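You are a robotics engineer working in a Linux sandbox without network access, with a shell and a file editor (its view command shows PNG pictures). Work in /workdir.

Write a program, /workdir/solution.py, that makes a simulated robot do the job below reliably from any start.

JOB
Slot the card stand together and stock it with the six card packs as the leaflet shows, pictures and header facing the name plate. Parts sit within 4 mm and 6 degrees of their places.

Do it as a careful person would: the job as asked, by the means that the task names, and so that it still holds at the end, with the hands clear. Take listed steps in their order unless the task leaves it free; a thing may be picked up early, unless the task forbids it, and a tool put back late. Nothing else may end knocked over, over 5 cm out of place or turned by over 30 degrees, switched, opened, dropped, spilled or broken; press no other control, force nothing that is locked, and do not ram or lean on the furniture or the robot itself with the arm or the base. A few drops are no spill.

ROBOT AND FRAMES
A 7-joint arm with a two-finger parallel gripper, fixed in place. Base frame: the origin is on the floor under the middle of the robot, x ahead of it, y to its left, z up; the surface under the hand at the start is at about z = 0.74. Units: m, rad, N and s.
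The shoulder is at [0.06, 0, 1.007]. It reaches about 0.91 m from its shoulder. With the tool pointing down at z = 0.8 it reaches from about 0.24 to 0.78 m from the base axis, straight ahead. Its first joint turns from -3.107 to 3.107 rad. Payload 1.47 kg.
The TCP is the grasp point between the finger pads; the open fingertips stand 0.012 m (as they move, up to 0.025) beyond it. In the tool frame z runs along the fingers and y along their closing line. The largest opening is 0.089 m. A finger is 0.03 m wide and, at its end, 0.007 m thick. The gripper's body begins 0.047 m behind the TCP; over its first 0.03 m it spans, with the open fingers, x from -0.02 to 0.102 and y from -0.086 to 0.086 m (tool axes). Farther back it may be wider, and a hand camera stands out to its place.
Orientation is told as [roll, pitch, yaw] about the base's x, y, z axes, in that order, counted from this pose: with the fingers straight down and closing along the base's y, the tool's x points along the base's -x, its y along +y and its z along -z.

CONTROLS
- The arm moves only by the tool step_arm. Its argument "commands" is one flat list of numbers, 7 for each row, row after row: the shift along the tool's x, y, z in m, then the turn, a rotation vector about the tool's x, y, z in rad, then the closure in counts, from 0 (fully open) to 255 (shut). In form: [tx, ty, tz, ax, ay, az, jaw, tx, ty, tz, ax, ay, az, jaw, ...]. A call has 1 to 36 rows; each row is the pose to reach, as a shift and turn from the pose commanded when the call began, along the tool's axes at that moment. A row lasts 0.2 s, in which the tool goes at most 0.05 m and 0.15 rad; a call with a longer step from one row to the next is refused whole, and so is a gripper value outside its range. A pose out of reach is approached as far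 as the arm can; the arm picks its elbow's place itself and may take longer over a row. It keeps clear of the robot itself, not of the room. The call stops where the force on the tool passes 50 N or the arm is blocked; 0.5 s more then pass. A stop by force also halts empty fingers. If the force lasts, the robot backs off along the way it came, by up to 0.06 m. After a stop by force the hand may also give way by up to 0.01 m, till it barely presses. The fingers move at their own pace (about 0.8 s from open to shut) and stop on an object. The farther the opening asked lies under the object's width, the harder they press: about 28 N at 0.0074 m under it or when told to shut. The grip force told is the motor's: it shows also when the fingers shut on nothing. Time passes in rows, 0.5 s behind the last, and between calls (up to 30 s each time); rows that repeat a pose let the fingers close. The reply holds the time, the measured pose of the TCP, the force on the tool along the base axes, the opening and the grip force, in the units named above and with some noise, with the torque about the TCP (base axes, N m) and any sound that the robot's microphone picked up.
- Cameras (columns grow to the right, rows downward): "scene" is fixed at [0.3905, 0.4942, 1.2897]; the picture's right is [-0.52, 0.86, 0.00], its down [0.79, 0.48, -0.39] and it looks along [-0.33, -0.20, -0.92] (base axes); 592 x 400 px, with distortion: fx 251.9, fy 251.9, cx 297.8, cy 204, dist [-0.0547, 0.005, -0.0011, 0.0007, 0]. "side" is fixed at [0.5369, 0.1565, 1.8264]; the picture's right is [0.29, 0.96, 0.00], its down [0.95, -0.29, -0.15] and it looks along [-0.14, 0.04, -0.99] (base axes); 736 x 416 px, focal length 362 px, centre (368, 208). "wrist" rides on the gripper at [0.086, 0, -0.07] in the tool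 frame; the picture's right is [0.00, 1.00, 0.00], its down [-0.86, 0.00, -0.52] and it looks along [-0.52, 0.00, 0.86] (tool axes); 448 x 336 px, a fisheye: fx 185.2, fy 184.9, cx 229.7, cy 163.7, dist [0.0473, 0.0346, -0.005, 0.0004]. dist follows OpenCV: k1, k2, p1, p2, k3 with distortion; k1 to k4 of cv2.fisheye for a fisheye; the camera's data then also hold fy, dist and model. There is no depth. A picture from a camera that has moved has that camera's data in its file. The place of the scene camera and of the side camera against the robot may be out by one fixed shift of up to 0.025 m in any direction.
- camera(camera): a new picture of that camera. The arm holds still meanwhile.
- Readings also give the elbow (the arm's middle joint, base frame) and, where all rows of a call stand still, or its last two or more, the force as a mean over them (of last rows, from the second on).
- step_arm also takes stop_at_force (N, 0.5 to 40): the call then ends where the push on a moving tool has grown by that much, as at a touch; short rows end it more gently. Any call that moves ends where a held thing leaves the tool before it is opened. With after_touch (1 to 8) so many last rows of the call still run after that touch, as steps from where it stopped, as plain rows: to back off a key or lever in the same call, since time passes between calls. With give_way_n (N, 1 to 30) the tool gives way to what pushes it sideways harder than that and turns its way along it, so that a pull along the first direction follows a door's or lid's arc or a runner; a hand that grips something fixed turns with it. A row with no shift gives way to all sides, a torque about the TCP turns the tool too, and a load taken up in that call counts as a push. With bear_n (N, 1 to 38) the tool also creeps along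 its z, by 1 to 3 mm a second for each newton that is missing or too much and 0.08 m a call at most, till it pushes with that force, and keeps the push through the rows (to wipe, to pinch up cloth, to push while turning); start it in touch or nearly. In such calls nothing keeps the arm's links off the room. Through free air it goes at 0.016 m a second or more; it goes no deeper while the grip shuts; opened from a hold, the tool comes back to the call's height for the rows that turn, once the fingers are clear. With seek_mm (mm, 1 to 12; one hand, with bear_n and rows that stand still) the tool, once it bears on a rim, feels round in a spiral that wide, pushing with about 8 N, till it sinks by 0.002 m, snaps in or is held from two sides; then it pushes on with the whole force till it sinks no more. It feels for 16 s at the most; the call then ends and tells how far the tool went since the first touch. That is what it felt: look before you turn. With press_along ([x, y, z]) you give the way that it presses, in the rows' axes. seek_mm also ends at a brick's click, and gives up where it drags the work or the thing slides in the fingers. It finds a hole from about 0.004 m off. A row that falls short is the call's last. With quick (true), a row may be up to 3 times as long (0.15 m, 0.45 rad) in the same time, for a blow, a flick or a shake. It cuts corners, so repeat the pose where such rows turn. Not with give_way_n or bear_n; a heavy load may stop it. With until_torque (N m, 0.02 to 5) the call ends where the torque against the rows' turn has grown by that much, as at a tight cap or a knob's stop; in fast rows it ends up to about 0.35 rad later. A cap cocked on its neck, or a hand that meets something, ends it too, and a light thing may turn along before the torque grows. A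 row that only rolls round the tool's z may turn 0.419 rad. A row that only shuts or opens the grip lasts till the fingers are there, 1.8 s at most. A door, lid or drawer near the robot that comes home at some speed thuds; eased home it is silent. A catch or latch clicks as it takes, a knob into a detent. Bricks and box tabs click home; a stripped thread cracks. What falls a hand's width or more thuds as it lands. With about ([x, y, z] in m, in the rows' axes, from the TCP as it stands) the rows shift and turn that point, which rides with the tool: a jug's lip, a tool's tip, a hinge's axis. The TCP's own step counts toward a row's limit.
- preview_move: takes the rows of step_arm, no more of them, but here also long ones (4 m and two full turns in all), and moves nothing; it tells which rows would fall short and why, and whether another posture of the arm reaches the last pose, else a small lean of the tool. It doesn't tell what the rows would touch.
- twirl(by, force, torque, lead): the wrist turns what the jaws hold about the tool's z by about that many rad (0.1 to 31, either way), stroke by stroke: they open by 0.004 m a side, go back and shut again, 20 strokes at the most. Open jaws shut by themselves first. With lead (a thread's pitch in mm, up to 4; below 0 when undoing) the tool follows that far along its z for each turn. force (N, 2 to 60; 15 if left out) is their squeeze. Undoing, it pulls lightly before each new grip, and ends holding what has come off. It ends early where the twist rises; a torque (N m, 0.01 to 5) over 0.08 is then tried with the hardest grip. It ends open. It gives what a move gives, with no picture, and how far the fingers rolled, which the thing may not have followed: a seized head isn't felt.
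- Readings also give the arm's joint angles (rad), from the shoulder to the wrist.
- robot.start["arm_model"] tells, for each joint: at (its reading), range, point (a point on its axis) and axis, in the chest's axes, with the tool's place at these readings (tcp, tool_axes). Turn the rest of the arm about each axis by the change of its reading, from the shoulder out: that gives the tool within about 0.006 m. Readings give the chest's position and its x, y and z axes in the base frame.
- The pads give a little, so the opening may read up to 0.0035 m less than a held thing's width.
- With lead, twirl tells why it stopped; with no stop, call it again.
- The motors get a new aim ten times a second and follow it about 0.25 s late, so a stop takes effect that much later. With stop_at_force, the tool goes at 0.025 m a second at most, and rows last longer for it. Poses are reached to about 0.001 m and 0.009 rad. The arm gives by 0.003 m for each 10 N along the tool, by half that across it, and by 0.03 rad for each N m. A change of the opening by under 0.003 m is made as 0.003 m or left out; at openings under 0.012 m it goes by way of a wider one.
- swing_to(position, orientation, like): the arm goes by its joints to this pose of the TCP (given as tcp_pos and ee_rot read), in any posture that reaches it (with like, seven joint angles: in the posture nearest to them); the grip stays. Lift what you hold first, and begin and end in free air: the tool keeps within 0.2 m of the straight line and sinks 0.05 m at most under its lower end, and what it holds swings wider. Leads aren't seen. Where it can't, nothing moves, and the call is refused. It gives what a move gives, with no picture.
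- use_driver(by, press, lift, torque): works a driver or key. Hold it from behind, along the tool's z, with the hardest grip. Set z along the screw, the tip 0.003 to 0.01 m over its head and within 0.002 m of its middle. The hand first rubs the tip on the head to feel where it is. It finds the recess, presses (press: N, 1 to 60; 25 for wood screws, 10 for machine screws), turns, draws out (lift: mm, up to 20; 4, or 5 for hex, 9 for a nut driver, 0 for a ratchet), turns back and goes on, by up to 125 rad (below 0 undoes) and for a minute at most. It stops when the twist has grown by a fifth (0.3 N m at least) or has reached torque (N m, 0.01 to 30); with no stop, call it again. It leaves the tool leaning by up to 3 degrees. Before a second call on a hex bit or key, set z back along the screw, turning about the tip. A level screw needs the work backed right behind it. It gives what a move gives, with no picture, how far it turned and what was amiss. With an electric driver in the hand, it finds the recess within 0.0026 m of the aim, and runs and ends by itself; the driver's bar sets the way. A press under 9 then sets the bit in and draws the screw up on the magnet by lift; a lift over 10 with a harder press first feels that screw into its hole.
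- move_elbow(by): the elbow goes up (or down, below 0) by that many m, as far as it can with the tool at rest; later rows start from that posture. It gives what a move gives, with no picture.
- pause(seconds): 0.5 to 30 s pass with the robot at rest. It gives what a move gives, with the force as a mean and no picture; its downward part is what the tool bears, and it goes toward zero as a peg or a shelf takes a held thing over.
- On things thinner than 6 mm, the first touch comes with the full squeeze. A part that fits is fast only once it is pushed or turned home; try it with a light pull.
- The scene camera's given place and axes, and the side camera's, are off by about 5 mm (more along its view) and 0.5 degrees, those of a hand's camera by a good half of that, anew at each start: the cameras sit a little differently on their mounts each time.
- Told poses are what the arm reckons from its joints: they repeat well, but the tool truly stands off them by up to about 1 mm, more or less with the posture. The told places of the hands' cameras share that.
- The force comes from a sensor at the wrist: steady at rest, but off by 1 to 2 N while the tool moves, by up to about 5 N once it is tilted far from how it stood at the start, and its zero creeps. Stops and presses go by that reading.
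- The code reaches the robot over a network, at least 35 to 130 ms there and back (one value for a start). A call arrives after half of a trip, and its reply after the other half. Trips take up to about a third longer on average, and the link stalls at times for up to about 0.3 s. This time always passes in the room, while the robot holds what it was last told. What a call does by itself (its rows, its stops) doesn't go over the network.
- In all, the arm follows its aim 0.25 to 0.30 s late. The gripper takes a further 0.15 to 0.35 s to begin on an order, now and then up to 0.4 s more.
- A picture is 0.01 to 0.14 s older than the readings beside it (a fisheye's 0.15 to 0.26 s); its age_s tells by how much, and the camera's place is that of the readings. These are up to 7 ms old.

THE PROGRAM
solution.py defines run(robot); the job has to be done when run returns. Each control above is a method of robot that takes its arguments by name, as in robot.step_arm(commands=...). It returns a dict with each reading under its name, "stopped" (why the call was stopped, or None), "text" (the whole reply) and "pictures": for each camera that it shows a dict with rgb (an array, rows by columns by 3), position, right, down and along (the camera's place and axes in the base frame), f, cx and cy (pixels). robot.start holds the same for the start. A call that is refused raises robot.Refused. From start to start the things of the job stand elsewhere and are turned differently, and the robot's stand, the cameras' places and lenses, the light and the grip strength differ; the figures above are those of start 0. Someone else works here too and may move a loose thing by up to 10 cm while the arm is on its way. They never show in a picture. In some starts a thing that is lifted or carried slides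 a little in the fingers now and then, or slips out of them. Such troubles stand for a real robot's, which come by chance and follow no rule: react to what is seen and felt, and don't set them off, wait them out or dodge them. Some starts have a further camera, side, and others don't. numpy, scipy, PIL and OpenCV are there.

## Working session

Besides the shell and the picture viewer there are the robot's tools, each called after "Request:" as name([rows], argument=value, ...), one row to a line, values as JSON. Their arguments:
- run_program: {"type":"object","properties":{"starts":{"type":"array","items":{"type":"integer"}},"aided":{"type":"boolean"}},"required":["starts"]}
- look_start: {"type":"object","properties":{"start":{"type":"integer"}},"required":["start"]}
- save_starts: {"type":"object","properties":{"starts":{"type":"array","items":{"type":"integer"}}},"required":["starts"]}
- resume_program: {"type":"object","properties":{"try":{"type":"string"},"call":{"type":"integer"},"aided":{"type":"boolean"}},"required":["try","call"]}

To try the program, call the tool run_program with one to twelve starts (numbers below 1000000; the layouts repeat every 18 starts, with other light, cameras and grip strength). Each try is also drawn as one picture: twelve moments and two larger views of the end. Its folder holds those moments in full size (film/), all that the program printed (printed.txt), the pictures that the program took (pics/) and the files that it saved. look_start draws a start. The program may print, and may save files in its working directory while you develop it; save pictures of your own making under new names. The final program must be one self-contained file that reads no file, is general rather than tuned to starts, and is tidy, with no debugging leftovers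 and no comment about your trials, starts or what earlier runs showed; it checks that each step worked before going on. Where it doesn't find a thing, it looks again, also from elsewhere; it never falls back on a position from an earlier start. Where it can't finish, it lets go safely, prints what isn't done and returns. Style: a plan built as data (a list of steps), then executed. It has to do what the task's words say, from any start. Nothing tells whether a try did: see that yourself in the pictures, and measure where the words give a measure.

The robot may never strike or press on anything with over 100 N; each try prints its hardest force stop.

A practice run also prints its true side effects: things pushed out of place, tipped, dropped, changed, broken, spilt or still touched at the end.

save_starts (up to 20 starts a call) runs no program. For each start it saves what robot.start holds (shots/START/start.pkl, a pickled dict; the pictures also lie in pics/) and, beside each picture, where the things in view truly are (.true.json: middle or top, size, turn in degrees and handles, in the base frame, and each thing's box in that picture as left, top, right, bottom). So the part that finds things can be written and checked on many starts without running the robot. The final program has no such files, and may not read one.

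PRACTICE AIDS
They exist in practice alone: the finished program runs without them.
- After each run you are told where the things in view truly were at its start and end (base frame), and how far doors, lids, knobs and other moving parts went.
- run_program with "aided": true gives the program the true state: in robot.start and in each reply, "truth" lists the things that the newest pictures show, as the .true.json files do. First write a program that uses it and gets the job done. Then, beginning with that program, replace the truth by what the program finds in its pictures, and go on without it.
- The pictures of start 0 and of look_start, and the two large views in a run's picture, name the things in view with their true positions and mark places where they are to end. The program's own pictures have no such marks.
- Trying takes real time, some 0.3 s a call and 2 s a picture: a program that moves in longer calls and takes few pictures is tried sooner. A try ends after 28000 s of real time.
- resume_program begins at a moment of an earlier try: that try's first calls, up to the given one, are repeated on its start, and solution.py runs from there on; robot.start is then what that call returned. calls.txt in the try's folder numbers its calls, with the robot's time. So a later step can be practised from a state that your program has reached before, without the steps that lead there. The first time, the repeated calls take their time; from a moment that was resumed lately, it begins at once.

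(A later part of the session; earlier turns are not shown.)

```bash
cd /workdir && ls && wc -l src/*.py && cat build.sh
```

```text
A3.pkl
base.py
build.sh
data.py
dev.py
lib0.py
meas.py
mount3.pkl
pics
runs
sheet.py
shots
sol.py
solution.py
src
start0
t1.py
t10.py
t11.py
t12.py
t13.py
t14.py
t15.py
t16.py
t17.py
t18.py
t19.py
t2.py
t20.py
t21.py
t22.py
t23.py
t24.py
t3.py
t4.py
t5.py
t6.py
t7.py
t8.py
t9.py
v
  154 src/a_geometry.py
  143 src/b_parts.py
  215 src/c_camera.py
  306 src/d_finder.py
  117 src/e_room.py
  158 src/f_grips.py
  107 src/g_arm.py
   20 src/h_plan.py
  207 src/i_eyes.py
  268 src/j_worker.py
   43 src/z_collect.py
   78 src/z_dev.py
   11 src/z_x.py
 1827 total
#!/bin/bash
cd /workdir; cat src/[a-y]_*.py > solution.py; for f in "$@"; do cat src/$f >> solution.py; done; python3 -c "import ast;ast.parse(open('solution.py').read())"
```

```bash
cd /workdir && cat src/a_*.py src/b_*.py src/c_*.py
```

```text
"""Slots the card stand together and stocks it with the six card packs."""
import contextlib
import functools
import itertools
from collections import namedtuple

import cv2
import numpy as np
from scipy.spatial.transform import Rotation

MM = 0.001
DEG = np.pi / 180
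X, Y, Z = np.eye(3)


class Trouble(Exception):
    """Something did not go as it should."""


# ---------------------------------------------------------------- poses

def frame(rotation=np.eye(3), position=(0, 0, 0)):
    pose = np.eye(4)
    pose[:3, :3], pose[:3, 3] = rotation, position
    return pose


def shift(x=0.0, y=0.0, z=0.0):
    return frame(position=(x, y, z))


def turn(axis, angle):
    return frame(Rotation.from_rotvec(np.multiply(axis, angle)).as_matrix())


def flat(x, y, z, yaw):
    return shift(x, y, z) @ turn(Z, yaw)


def twist(step):
    return frame(Rotation.from_rotvec(step[3:]).as_matrix(), step[:3])


def untwist(pose):
    return np.r_[pose[:3, 3], Rotation.from_matrix(pose[:3, :3]).as_rotvec()]


def inverse(pose):
    return frame(pose[:3, :3].T, -pose[:3, :3].T @ pose[:3, 3])


def apply(pose, points):
    return np.asarray(points) @ pose[:3, :3].T + pose[:3, 3]


def unit(vectors):
    return vectors / (np.linalg.norm(vectors, axis=-1, keepdims=True) + 1e-12)


def yaw_of(pose):
    return np.arctan2(pose[1, 0], pose[0, 0])


def lean_of(tools):
    return np.arccos(np.clip(-tools[..., 2, 2], -1, 1))


def wrap(angle):
    return (angle + np.pi) % (2 * np.pi) - np.pi


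def apart(a, b):
    """Distance and angle between two poses."""
    step = untwist(inverse(a) @ b)
    return np.linalg.norm(step[:3]), np.linalg.norm(step[3:])


# ---------------------------------------------------------------- shapes

EDGE_SPACING = 1.25 * MM


def box(x, y, z):
    """A box from its spans in mm, as its middle and half size in m."""
    spans = np.array([x, y, z], float) * MM
    return np.array([spans.mean(1), np.ptp(spans, axis=1) / 2])


def lowest(pose, boxes):
    return (apply(pose, boxes[:, 0])[:, 2] - boxes[:, 1] @ np.abs(pose[2, :3])).min()


def oblong(u, v):
    return [(u[0], v[0]), (u[1], v[0]), (u[1], v[1]), (u[0], v[1])]


def prism(outline, axis, span, only=None):
    """Edges of an anticlockwise outline (mm) drawn out along an axis.

    An edge is its two ends and, for each of its faces, the normal and the way across.
    """
    w, u, v = np.roll(np.eye(3), -axis, axis=0)
    ring = [(a * u + b * v) * MM for a, b in outline]
    low, high = (w * s * MM for s in span)
    edges = []
    for k, here in enumerate(ring):
        before, after = ring[k - 1], ring[(k + 1) % len(ring)]
        out, last = unit(np.cross(after - here, w)), unit(np.cross(here - before, w))
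        depth = -out * min(np.ptp(np.array(ring) @ out), 0.03)
        edges.append((here + high, after + high, w, depth, out, low - high))
        edges.append((here + low, after + low, -w, depth, out, high - low))
        if np.cross(last, out) @ w > 0.5:
            edges.append((here + low, here + high, last, before - here, out, after - here))
    return [e for e in edges if only is None or only((e[0] + e[1]) / 2 / MM)]


def mark(outline, axis, level, facing):
    """Edges of an outline drawn on a face."""
    edges = prism(outline, axis, (level, level))
    normal = np.eye(3)[axis] * facing
    return [(a, b, normal, across, normal, -unit(across)) for a, b, n, across, _, _ in edges if n[axis] > 0.5]


class Shape:
    """A thing's edges, as points to look for in pictures, and the boxes that it fills."""

    def __init__(self, edges, boxes):
        self.boxes = np.array(boxes)
        rows, order = [], []
        for a, b, *faces in edges:
            half = max(0, int((np.linalg.norm(b - a) / 2 - 1.2 * MM) / EDGE_SPACING))
            order += range(-half, half + 1)
            rows += [[(a + b) / 2 + unit(b - a) * k * EDGE_SPACING, unit(b - a), *faces] for k in range(-half, half + 1)]
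        rows = np.array(rows).reshape(-1, 6, 3)
        self.points, self.tangents, self.order = rows[:, 0], rows[:, 1], np.array(order, int)
        self.normals, self.across = rows[:, [2, 4]], rows[:, [3, 5]]


class Body:
    """A thing with a pose, which may ride on another."""

    def __init__(self, name, shape, pose, parent=None):
        self.name, self.shape, self.local, self.parent = name, shape, pose, parent

    @property
    def pose(self):
        return self.local if self.parent is None else self.parent.pose @ self.local

    def put(self, pose, parent=None):
        self.parent = parent
        self.local = pose if parent is None else inverse(parent.pose) @ pose

    def chain(self):
        return [self] + (self.parent.chain() if self.parent else [])

# ---------------------------------------------------------------- the robot

SHOULDER = np.array([0.06, 0.0, 1.007])
DOWN = frame(np.diag([-1.0, 1.0, -1.0]))
CAMERA = shift(0.0863, 0, -0.0687) @ turn(Y, -31.18 * DEG) @ turn(Z, 90 * DEG)
FULL_OPENING = 0.0889


def fingertip(width):
    """How far the fingertips stand beyond the TCP at an opening."""
    return np.sqrt(0.055 ** 2 - (width / 2 - 0.009) ** 2) - 0.0299


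@functools.lru_cache(maxsize=64)
def hand_boxes(width):
    """The hand in the tool frame: each finger from its pad up, then body and wrist, and last the camera."""
    half, tip = width / 2 / MM, fingertip(width) / MM
    boxes = []
    for side in (1, -1):
        for wide, y, z in ((15.5, (0, 7), (39, 0)), (9, (7, 13.5), (39, 9.5)), (15.5, (0, 18), (52, 38)),
                           (13, (0, 35), (72, 51))):
            boxes.append(box((-wide, wide), (side * (half + y[0]), side * (half + y[1])), (tip - z[0], tip - z[1])))
        boxes.append(box((-8, 8), (side * 30, side * (52 + 0.78 * half)), (-85, -33 - 0.3 * half)))
    return np.array(boxes + [box((-27, 27), (-52, 52), (-90, -45)), box((-36, 36), (-52, 52), (-150, -90)),
                             box((-58, -30), (-22, 22), (-123, -81)), box((-52, 52), (-52, 52), (-290, -150)),
                             box((70, 113), (-14, 14), (-102, -62)), box((30, 80), (-7, 7), (-135, -88))])


def reach_left(tool):
    """How much farther the arm could stretch at this pose."""
    axis = tool[..., :3, 2]
    wrist = tool[..., :3, 3] - 0.247 * axis - SHOULDER
    return 0.6488 - np.hypot((wrist * axis).sum(-1), np.linalg.norm(np.cross(wrist, axis), axis=-1) - 0.076)


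WRIST_BOXES = np.array([box((-62, 125), (-70, 70), (-60, 55))])
FOREARM_BOXES = np.array([box((-330, 0), (-65, 65), (-62, 62))])
UPPER_ARM, FOREARM = 0.2977, 0.3512


def arm_links(tool):
    """Pose and boxes of the wrist and of the forearm, with the elbow up."""
    axis = tool[:3, 2]
    top = tool[:3, 3] - 0.247 * axis - SHOULDER
    outward = top
    for _ in range(3):
        across = unit(outward - axis * (outward @ axis))
        wrist = top - 0.076 * across
        span, sideways = np.linalg.norm(wrist), unit(np.cross(Z, wrist))
        bend = np.arccos(min(1, (FOREARM ** 2 + span ** 2 - UPPER_ARM ** 2) / (2 * FOREARM * span)))
        forearm, outward = (unit(wrist) * np.cos(a) + np.cross(sideways, unit(wrist)) * np.sin(a) for a in (bend, bend + 0.22))
    return [(frame(np.array([across, np.cross(axis, across), axis]).T, SHOULDER + wrist), WRIST_BOXES),
            (frame(np.array([forearm, sideways, np.cross(forearm, sideways)]).T, SHOULDER + wrist), FOREARM_BOXES)]


# ---------------------------------------------------------------- the kit (mm)

TABLE, MAT = 0.740, 0.746
PLY = (-2.5, 2.5)
SLOT_ROWS = (-52.5, -17.5, 17.5, 52.5)
STEP_TOPS = (42, 76, 110, 144)


def notch(middle, mouth, floor):
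    """A slot with a chamfered mouth, as it is met going anticlockwise round a panel."""
    way = np.sign(floor - mouth)
    half = [(4.7, mouth), (3.2, mouth + 3 * way), (3.2, floor)]
    return [(middle - way * w, v) for w, v in half] + [(middle + way * w, v) for w, v in half[::-1]]


def side_shape(inward):
    outline = [(-65, 11.5), (-55, 11.5), (-55, 0), (55, 0), (55, 11.5), (65, 11.5)]
    boxes, edges = [box(PLY, (-55, 55), (0, 12))], []
    for row, top in zip(SLOT_ROWS[::-1], STEP_TOPS[::-1]):
        outline += [(min(row + 13.1, 65), top), *notch(row, top, top - 16), (max(row - 12.4, -65), top)]
        boxes.append(box(PLY, (row - 12.4, 65), (max(top - 34, 11.5), top)))
        if top > STEP_TOPS[0]:
            boxes.append(box(PLY, (row - 17, row), (top - 34, top - 17)))
            ledge = sorted((2.5 * inward, 9.5 * inward)), (row - 28.5, row - 6.5), (top - 64, top - 59)
            boxes.append(box(*ledge))
            edges += prism(oblong(*ledge[:2]), 2, ledge[2], lambda at: abs(at[0]) > 4 and at[2] > top - 60)
    return Shape(edges + prism(outline, 0, PLY), boxes)


def panel_shape(height, depth, arch=0):
    top = [(80 * np.cos(a), height + arch * np.sin(a)) for a in np.linspace(0, np.pi, 15)] if arch else []
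    outline = [(-98, 0), *notch(-85, 0, depth), *notch(85, 0, depth), (98, 0), (98, height), *top, (-98, height)]
    boxes = [box((-98, 98), PLY, (0, height))]
    boxes += [box((-x, x), PLY, (height, z - 0.3)) for x, z in top[1:7]]
    return Shape(prism([(z, x) for x, z in outline[::-1]], 1, PLY), boxes)


def block_shape(*blocks, marks=(), only=None):
    edges = [edge for x, y, z in blocks for edge in prism(oblong(x, y), 2, z, only)]
    return Shape(edges + list(marks), [box(*block) for block in blocks])


PLINTH = block_shape(((-105, 105), (-75, 75), (-18, 0)), only=lambda at: at[2] > -5 and at[1] > -70,
                     marks=[edge for x in (-85, 85) for edge in mark(oblong((x - 3.2, x + 3.2), (-56, 56)), 2, 0, 1)])
LEFT_SIDE, RIGHT_SIDE = side_shape(1), side_shape(-1)
LOW_RAIL, TALL_RAIL, HEADER = panel_shape(38, 12.5), panel_shape(72, 46.5), panel_shape(100, 46.5, arch=25)
DIVIDER = (-2, 2), (-14.4, 14.4), (4, 53)
SHELF = block_shape(((-81, 81), (-14.4, 14.4), (0, 4)), DIVIDER)
PACK_BLOCK = (-38, 38), (-10, 10), (-38, 38)
PACK = block_shape(PACK_BLOCK)
RACK = block_shape(((-60, 60), (-14, 264), (0, 18)), only=lambda at: at[2] > 10)
LEAFLET = block_shape(((-211, 211), (0, 303), (-4, 0)))

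SHAPES = {"left side": LEFT_SIDE, "right side": RIGHT_SIDE, "low rail": LOW_RAIL, "tall rail": TALL_RAIL, "header": HEADER,
          "shelf": SHELF, "rose pack": PACK, "sunflower pack": PACK, "strawberry pack": PACK, "plinth": PLINTH, "rack": RACK}

FIXTURES = PLINTH, RACK
QUARTERS = [turn(Y, k * 90 * DEG) for k in range(4)]
HALF_TURN = turn(Z, np.pi)

# How a thing can rest on the mat, best first.
RESTS = {
    SHELF: [np.eye(4)],
    PACK: [shift(z=0.038), shift(z=0.010) @ turn(X, -90 * DEG), *(shift(z=0.038) @ QUARTERS[k] for k in (1, 3))],
}

# How a thing may be found on a level face.
LIES = {shape: [np.eye(4), *(turn(axis, angle * DEG) for axis in axes for angle in (-90, 90))] for shape, axes in (
    (PLINTH, ()), (RACK, ()), (PACK, [X]), (SHELF, [X]), (LOW_RAIL, [X]), (TALL_RAIL, [X]), (HEADER, [X]),
    (LEFT_SIDE, [Y]), (RIGHT_SIDE, [Y]))}

# How a panel can stand in a slot of the rack.
STANCES = {shape: [np.eye(4), *(shift(z=0.098) @ QUARTERS[k] @ shift(z=-height / 2) for k in (1, 3))]
           for shape, height in ((LOW_RAIL, 0.038), (TALL_RAIL, 0.072), (HEADER, 0.1))}
STANCES.update({shape: [turn(Z, -90 * DEG), turn(Z, -90 * DEG) @ shift(z=0.065) @ turn(X, -90 * DEG) @ shift(z=-0.072)]
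                for shape in (LEFT_SIDE, RIGHT_SIDE)})

# The panels as they are packed, in the frame of the rack, whose origin lies on the mat under the first slot.
RACK_SLOTS = [(name, flat(0, y * MM, 0.006, yaw * DEG)) for name, y, yaw in (
    ("low rail", 0, 0), ("tall rail", 45, 0), ("tall rail", 90, 0),
    ("left side", 140, -90), ("right side", 195, -90), ("header", 250, 0))]

# The bench, in a frame on the middle of the mat: mat, table and the bounds of the working space.
BENCH = block_shape(((-389, 389), (-284, 284), (-6, 0)), ((-670, 620), (-300, 590), (-50, -6)),
                    ((650, 700), (-900, 900), (0, 900)), only=lambda at: at[2] > -1 and at[0] < 400)
MAT_SIZE = 2 * BENCH.boxes[0, 1, :2]
LEAFLET_PLACE = shift(0, 0.088, 0.004) @ turn(X, 60 * DEG)

# ---------------------------------------------------------------- pictures

LENS_CIRCLE = 222
EDGE_NOISE = 0.8
PROFILE_STEP = 0.25


class Picture:
    """A picture in linear light, with its lens, the hand that took it and the camera's mount on that hand."""

    def __init__(self, data, mount, width):
        self.rgb = data["rgb"].astype(np.float32) ** 2 / 255
        axes = np.array([data["right"], data["down"], data["along"]]).T
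        told = frame(Rotation.from_matrix(axes).as_matrix(), data["position"])
        self.hand, self.mount, self.width = Body("hand", None, told @ inverse(CAMERA)), mount, width
        self.focal = np.array([data["f"], data.get("fy", data["f"])])
        self.centre = np.array([data["cx"], data["cy"]])
        self.dist = data["dist"]
        spots = self.grid()[60:280:7, 70:380:7].reshape(-1, 2)
        self.grain = np.percentile(edge_profiles(self, spots, np.tile((0.6, 0.8), (len(spots), 1)), PROFILE_STEP), 45)

    @property
    def pose(self):
        return self.hand.pose @ self.mount.local

    def bend(self, angle):
        k, a2 = self.dist, angle * angle
        return angle * (1 + a2 * (k[0] + a2 * (k[1] + a2 * (k[2] + a2 * k[3]))))

    def pixels(self, local):
        """Pixels of points given in the camera's frame."""
        off = np.hypot(local[..., 0], local[..., 1]) + 1e-12
        return local[..., :2] * (self.bend(np.arctan2(off, local[..., 2])) / off)[..., None] * self.focal + self.centre

    def project(self, points):
        return self.pixels(apply(inverse(self.pose), points))

    def grid(self):
        return np.stack(np.indices(self.rgb.shape[:2])[::-1], axis=-1)

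    def rays(self):
        """The direction of each pixel, in the base frame."""
        plane, angles = (self.grid() - self.centre) / self.focal, np.linspace(0, 1.5, 200)
        angle = np.interp(np.linalg.norm(plane, axis=-1, keepdims=True), self.bend(angles), angles)
        return np.dstack([unit(plane) * np.sin(angle), np.cos(angle)]) @ self.pose[:3, :3].T

    def inside(self, pixels, margin=3):
        framed = (pixels > margin) & (pixels < np.array(self.rgb.shape[1::-1]) - 1 - margin)
        return framed.all(-1) & (np.linalg.norm(pixels - self.centre, axis=-1) < LENS_CIRCLE - margin)


def sample(image, pixels, method=cv2.INTER_LINEAR):
    grid = pixels.astype(np.float32).reshape(-1, pixels.shape[-2], 2)
    values = cv2.remap(image, grid, None, method)
    return values.reshape(pixels.shape[:-1] + image.shape[2:])


def hidden(eye, points, pose, boxes, grow=0.0):
    """Which points lie behind one of the boxes, seen from the eye."""
    back = inverse(pose)
    start = apply(back, points)
    way = apply(back, eye) - start
    way = np.where(np.abs(way) < 1e-9, 1e-9, way)[:, None]
    middle = (boxes[:, 0] - start[:, None]) / way
    half = (boxes[:, 1] + grow) / np.abs(way)
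    return (np.maximum((middle - half).max(-1), 0) < np.minimum((middle + half).min(-1), 1)).any(-1)


def in_view(picture, points, things):
    """Which points neither the hand nor one of these things hides."""
    eye, shows = picture.pose[:3, 3], np.ones(len(points), bool)
    points = points + 0.004 * unit(eye - points)
    blockers = [(body.pose, body.shape.boxes, MM) for body in things if body.shape is not BENCH]
    for pose, boxes, grow in [(picture.hand.pose, hand_boxes(picture.width)[:-2], 2 * MM), *blockers]:
        if shows.any():
            shows[shows] = ~hidden(eye, points[shows], pose, boxes, grow)
    return shows


def give(x=0.0, y=0.0, z=0.0, roll=0.0, pitch=0.0, yaw=0.0):
    """How far a pose may be off, along and about its own axes, in mm and degrees."""
    return np.r_[np.array([x, y, z]) * MM, np.array([roll, pitch, yaw]) * DEG] + 1e-7


def clear_edges(picture, body, things):
    """The edge points of a body that the picture shows well: their numbers, pixels and normals."""
    shape, pose, eye = body.shape, body.pose, picture.pose[:3, 3]
    to_camera = inverse(picture.pose) @ pose
    pixels = picture.pixels(apply(to_camera, shape.points))
    along = picture.pixels(apply(to_camera, shape.points + EDGE_SPACING * shape.tangents)) - pixels
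    stride = np.ceil(2.2 / np.linalg.norm(along, axis=1).clip(1e-3)).astype(int)
    index = np.flatnonzero(picture.inside(pixels, 6) & (stride < 12) & (shape.order % stride == 0))
    points, normals = shape.points[index], unit(along)[:, ::-1] * (1, -1)
    facing = np.einsum("nkj,nj->nk", shape.normals[index], apply(inverse(pose), eye) - points) > 0
    spread = picture.pixels(apply(to_camera, points[:, None] + shape.across[index])) - pixels[index, None]
    spread = np.abs(np.einsum("nkj,nj->nk", spread, normals[index])) * facing
    index = index[(spread >= 2.4).any(1) & ~((spread > 0.35) & (spread < 2.4)).any(1)]
    raised = apply(pose, shape.points + 0.3 * MM * shape.normals.sum(1))
    index = index[~hidden(eye, raised[index], pose, shape.boxes)]
    index = index[in_view(picture, raised[index], [other for other in things if other is not body])]
    return index, pixels[index], normals[index]


def edge_profiles(picture, pixels, normals, reach):
    """How strong a colour step there is at each offset from the pixels, along their normals."""
    count = int(reach / PROFILE_STEP) + 3
    lines = pixels[:, None] + PROFILE_STEP * np.arange(-count, count + 1)[:, None] * normals[:, None]
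    sideways = (normals[:, ::-1] * (1, -1))[:, None]
    colours = sum(sample(picture.rgb, lines + k * sideways, cv2.INTER_CUBIC) for k in (-1, 0, 1)) / 3
    slope = colours[:, 6:] - colours[:, :-6]
    grey = slope.mean(-1, keepdims=True)
    level = 1.6 * cv2.blur(colours.mean(-1), (21, 1))[:, 3:-3].clip(0) + 4
    return np.sqrt(grey[..., 0] ** 2 + 1.5 * ((slope - grey) ** 2).sum(-1)) / level


def nearest_edges(profiles):
    """The likeliest edge in each profile: its offset and its strength."""
    left, middle, right = profiles[:, :-2], profiles[:, 1:-1], profiles[:, 2:]
    at = PROFILE_STEP * (np.arange(middle.shape[1]) - middle.shape[1] // 2)
    rank = np.sqrt(middle) * np.exp(-(at / at[-1]) ** 2) * ((middle >= left) & (middle > right))
    rows, best = np.arange(len(profiles)), rank.argmax(1)
    left, middle, right = left[rows, best], middle[rows, best], right[rows, best]
    fine = 0.5 * (left - right) / np.minimum(left - 2 * middle + right, -1e-6)
    return at[best] + PROFILE_STEP * fine.clip(-0.8, 0.8), middle * (rank[rows, best] > 0)


def edge_slopes(picture, body, index, normals, movers):
    """The pixels of edge points, and how far each goes along its normal with each shift and turn of each mover."""
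    back = inverse(picture.pose)
    local = apply(back @ body.pose, body.shape.points[index])
    pixels = picture.pixels(local)
    slope = ((picture.pixels(local[:, None] + 1e-5 * np.eye(3)) - pixels[:, None]) * normals[:, None]).sum(-1) / 1e-5
    rows = np.zeros((len(index), len(movers), 6))
    links = [(link, back @ link.pose, 1) for link in body.chain()]
    for link, pose, sign in [*links, (picture.hand, back @ picture.hand.pose, -1), (picture.mount, np.eye(4), -1)]:
        if link in movers:
            both = np.hstack([slope @ pose[:3, :3], np.cross(local - pose[:3, 3], slope) @ pose[:3, :3]])
            rows[:, movers.index(link)] += sign * both
    return pixels, rows


def search(profiles, offsets, slopes):
    """The move, in units of its give, that brings the most points onto edges; found by narrowing samples."""
    random = np.random.default_rng(0)
    spread = np.percentile(np.linalg.norm(slopes, axis=1), 80)
    tries, size = np.vstack([np.zeros(6), 1.2 * random.normal(size=(900, 6))]), 1.0
    while True:
        blur = int(0.3 * size * spread / PROFILE_STEP)
        table = cv2.dilate(profiles / (profiles + 0.1), np.ones((1, 2 * blur + 1)))
        at = ((offsets + tries @ slopes.T) / PROFILE_STEP + table.shape[1] / 2).astype(int).clip(0, table.shape[1] - 1)
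        best = tries[np.argsort(0.15 * (tries ** 2).sum(1) - table[np.arange(len(table)), at].sum(1))[:20]]
        if size * spread < 0.7:
            return best[0]
        size *= 0.4
        tries = np.vstack([best, np.repeat(best, 20, axis=0) + size * random.normal(size=(400, 6))])


def fit(pictures, bodies, things, free):
    """Moves what is free, each within its give, till the bodies' edges lie on the edges in the pictures.

    Gives, for each body, how many of its edge points were found and how many should show, for the edges along each axis.
    """
    movers, sigma = list(free), np.array(list(free.values()))
    total = np.zeros_like(sigma)

    def visible():
        sights = [(picture, body, *clear_edges(picture, body, things)) for picture in pictures for body in bodies]
        return [sight for sight in sights if len(sight[2])]

    def advance(step):
        total[:] += step
        for mover, part in zip(movers, step * sigma):
            mover.local = mover.local @ twist(part)

    sights = visible()
    if sights and movers:
        slopes = np.vstack([edge_slopes(p, body, index, normals, movers)[1] for p, body, index, _, normals in sights]) * sigma
        spread = np.linalg.norm(slopes, axis=2)
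        reach = min(3 * np.percentile(np.linalg.norm(spread, axis=1), 99) + 2, 40)
        profiles = np.vstack([edge_profiles(p, pixels, normals, reach) for p, _, _, pixels, normals in sights])
        step = np.zeros_like(sigma)
        for k in np.flatnonzero(spread.max(0) > 1):
            mine = spread[:, k] > 1e-3
            step[k] = search(profiles[mine], np.einsum("nmj,mj->n", slopes[mine], step), slopes[mine, k])
        advance(step)
    for reach in (3, 2, 1.75)[:3 if movers else 1]:
        matches, found = [], {body: np.zeros((2, 3)) for body in bodies}
        for picture, body, index, pixels, normals in visible():
            offset, strength = nearest_edges(edge_profiles(picture, pixels, normals, reach))
            weight = np.clip((strength - 1.2 * picture.grain) / 0.1, 0, 1)
            axes = np.abs(body.shape.tangents[index]).argmax(1)
            found[body] += np.bincount(axes, (strength > 2.5 * picture.grain) & (np.abs(offset) < 1), 3), np.bincount(axes, None, 3)
            matches.append((picture, body, index, pixels + offset[:, None] * normals, normals, weight))
        for scale in np.geomspace(reach / 2, reach / 4.5, 3 if movers else 0):
            matrix, vector = np.eye(total.size), -total.ravel()
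            for picture, body, index, target, normals, weight in matches:
                pixels, rows = edge_slopes(picture, body, index, normals, movers)
                rows, miss = (rows * sigma).reshape(len(index), -1), ((target - pixels) * normals).sum(1)
                trust = weight / (1 + (miss / scale) ** 2) ** 2 / EDGE_NOISE ** 2
                matrix += rows.T @ (rows * trust[:, None])
                vector += rows.T @ (trust * miss)
            advance(np.linalg.solve(matrix, vector).reshape(total.shape))
    return found


def share(found):
    hits, count = found.sum(1)
    return hits / (count + 2)


def amiss(found, least):
    """Whether too few edges were found, in all or along one axis, for a thing to be where it was looked for."""
    hits, count = found
    return hits.sum() + 5 < least * count.sum() or (hits + 3 < 0.75 * least * count).any()
```

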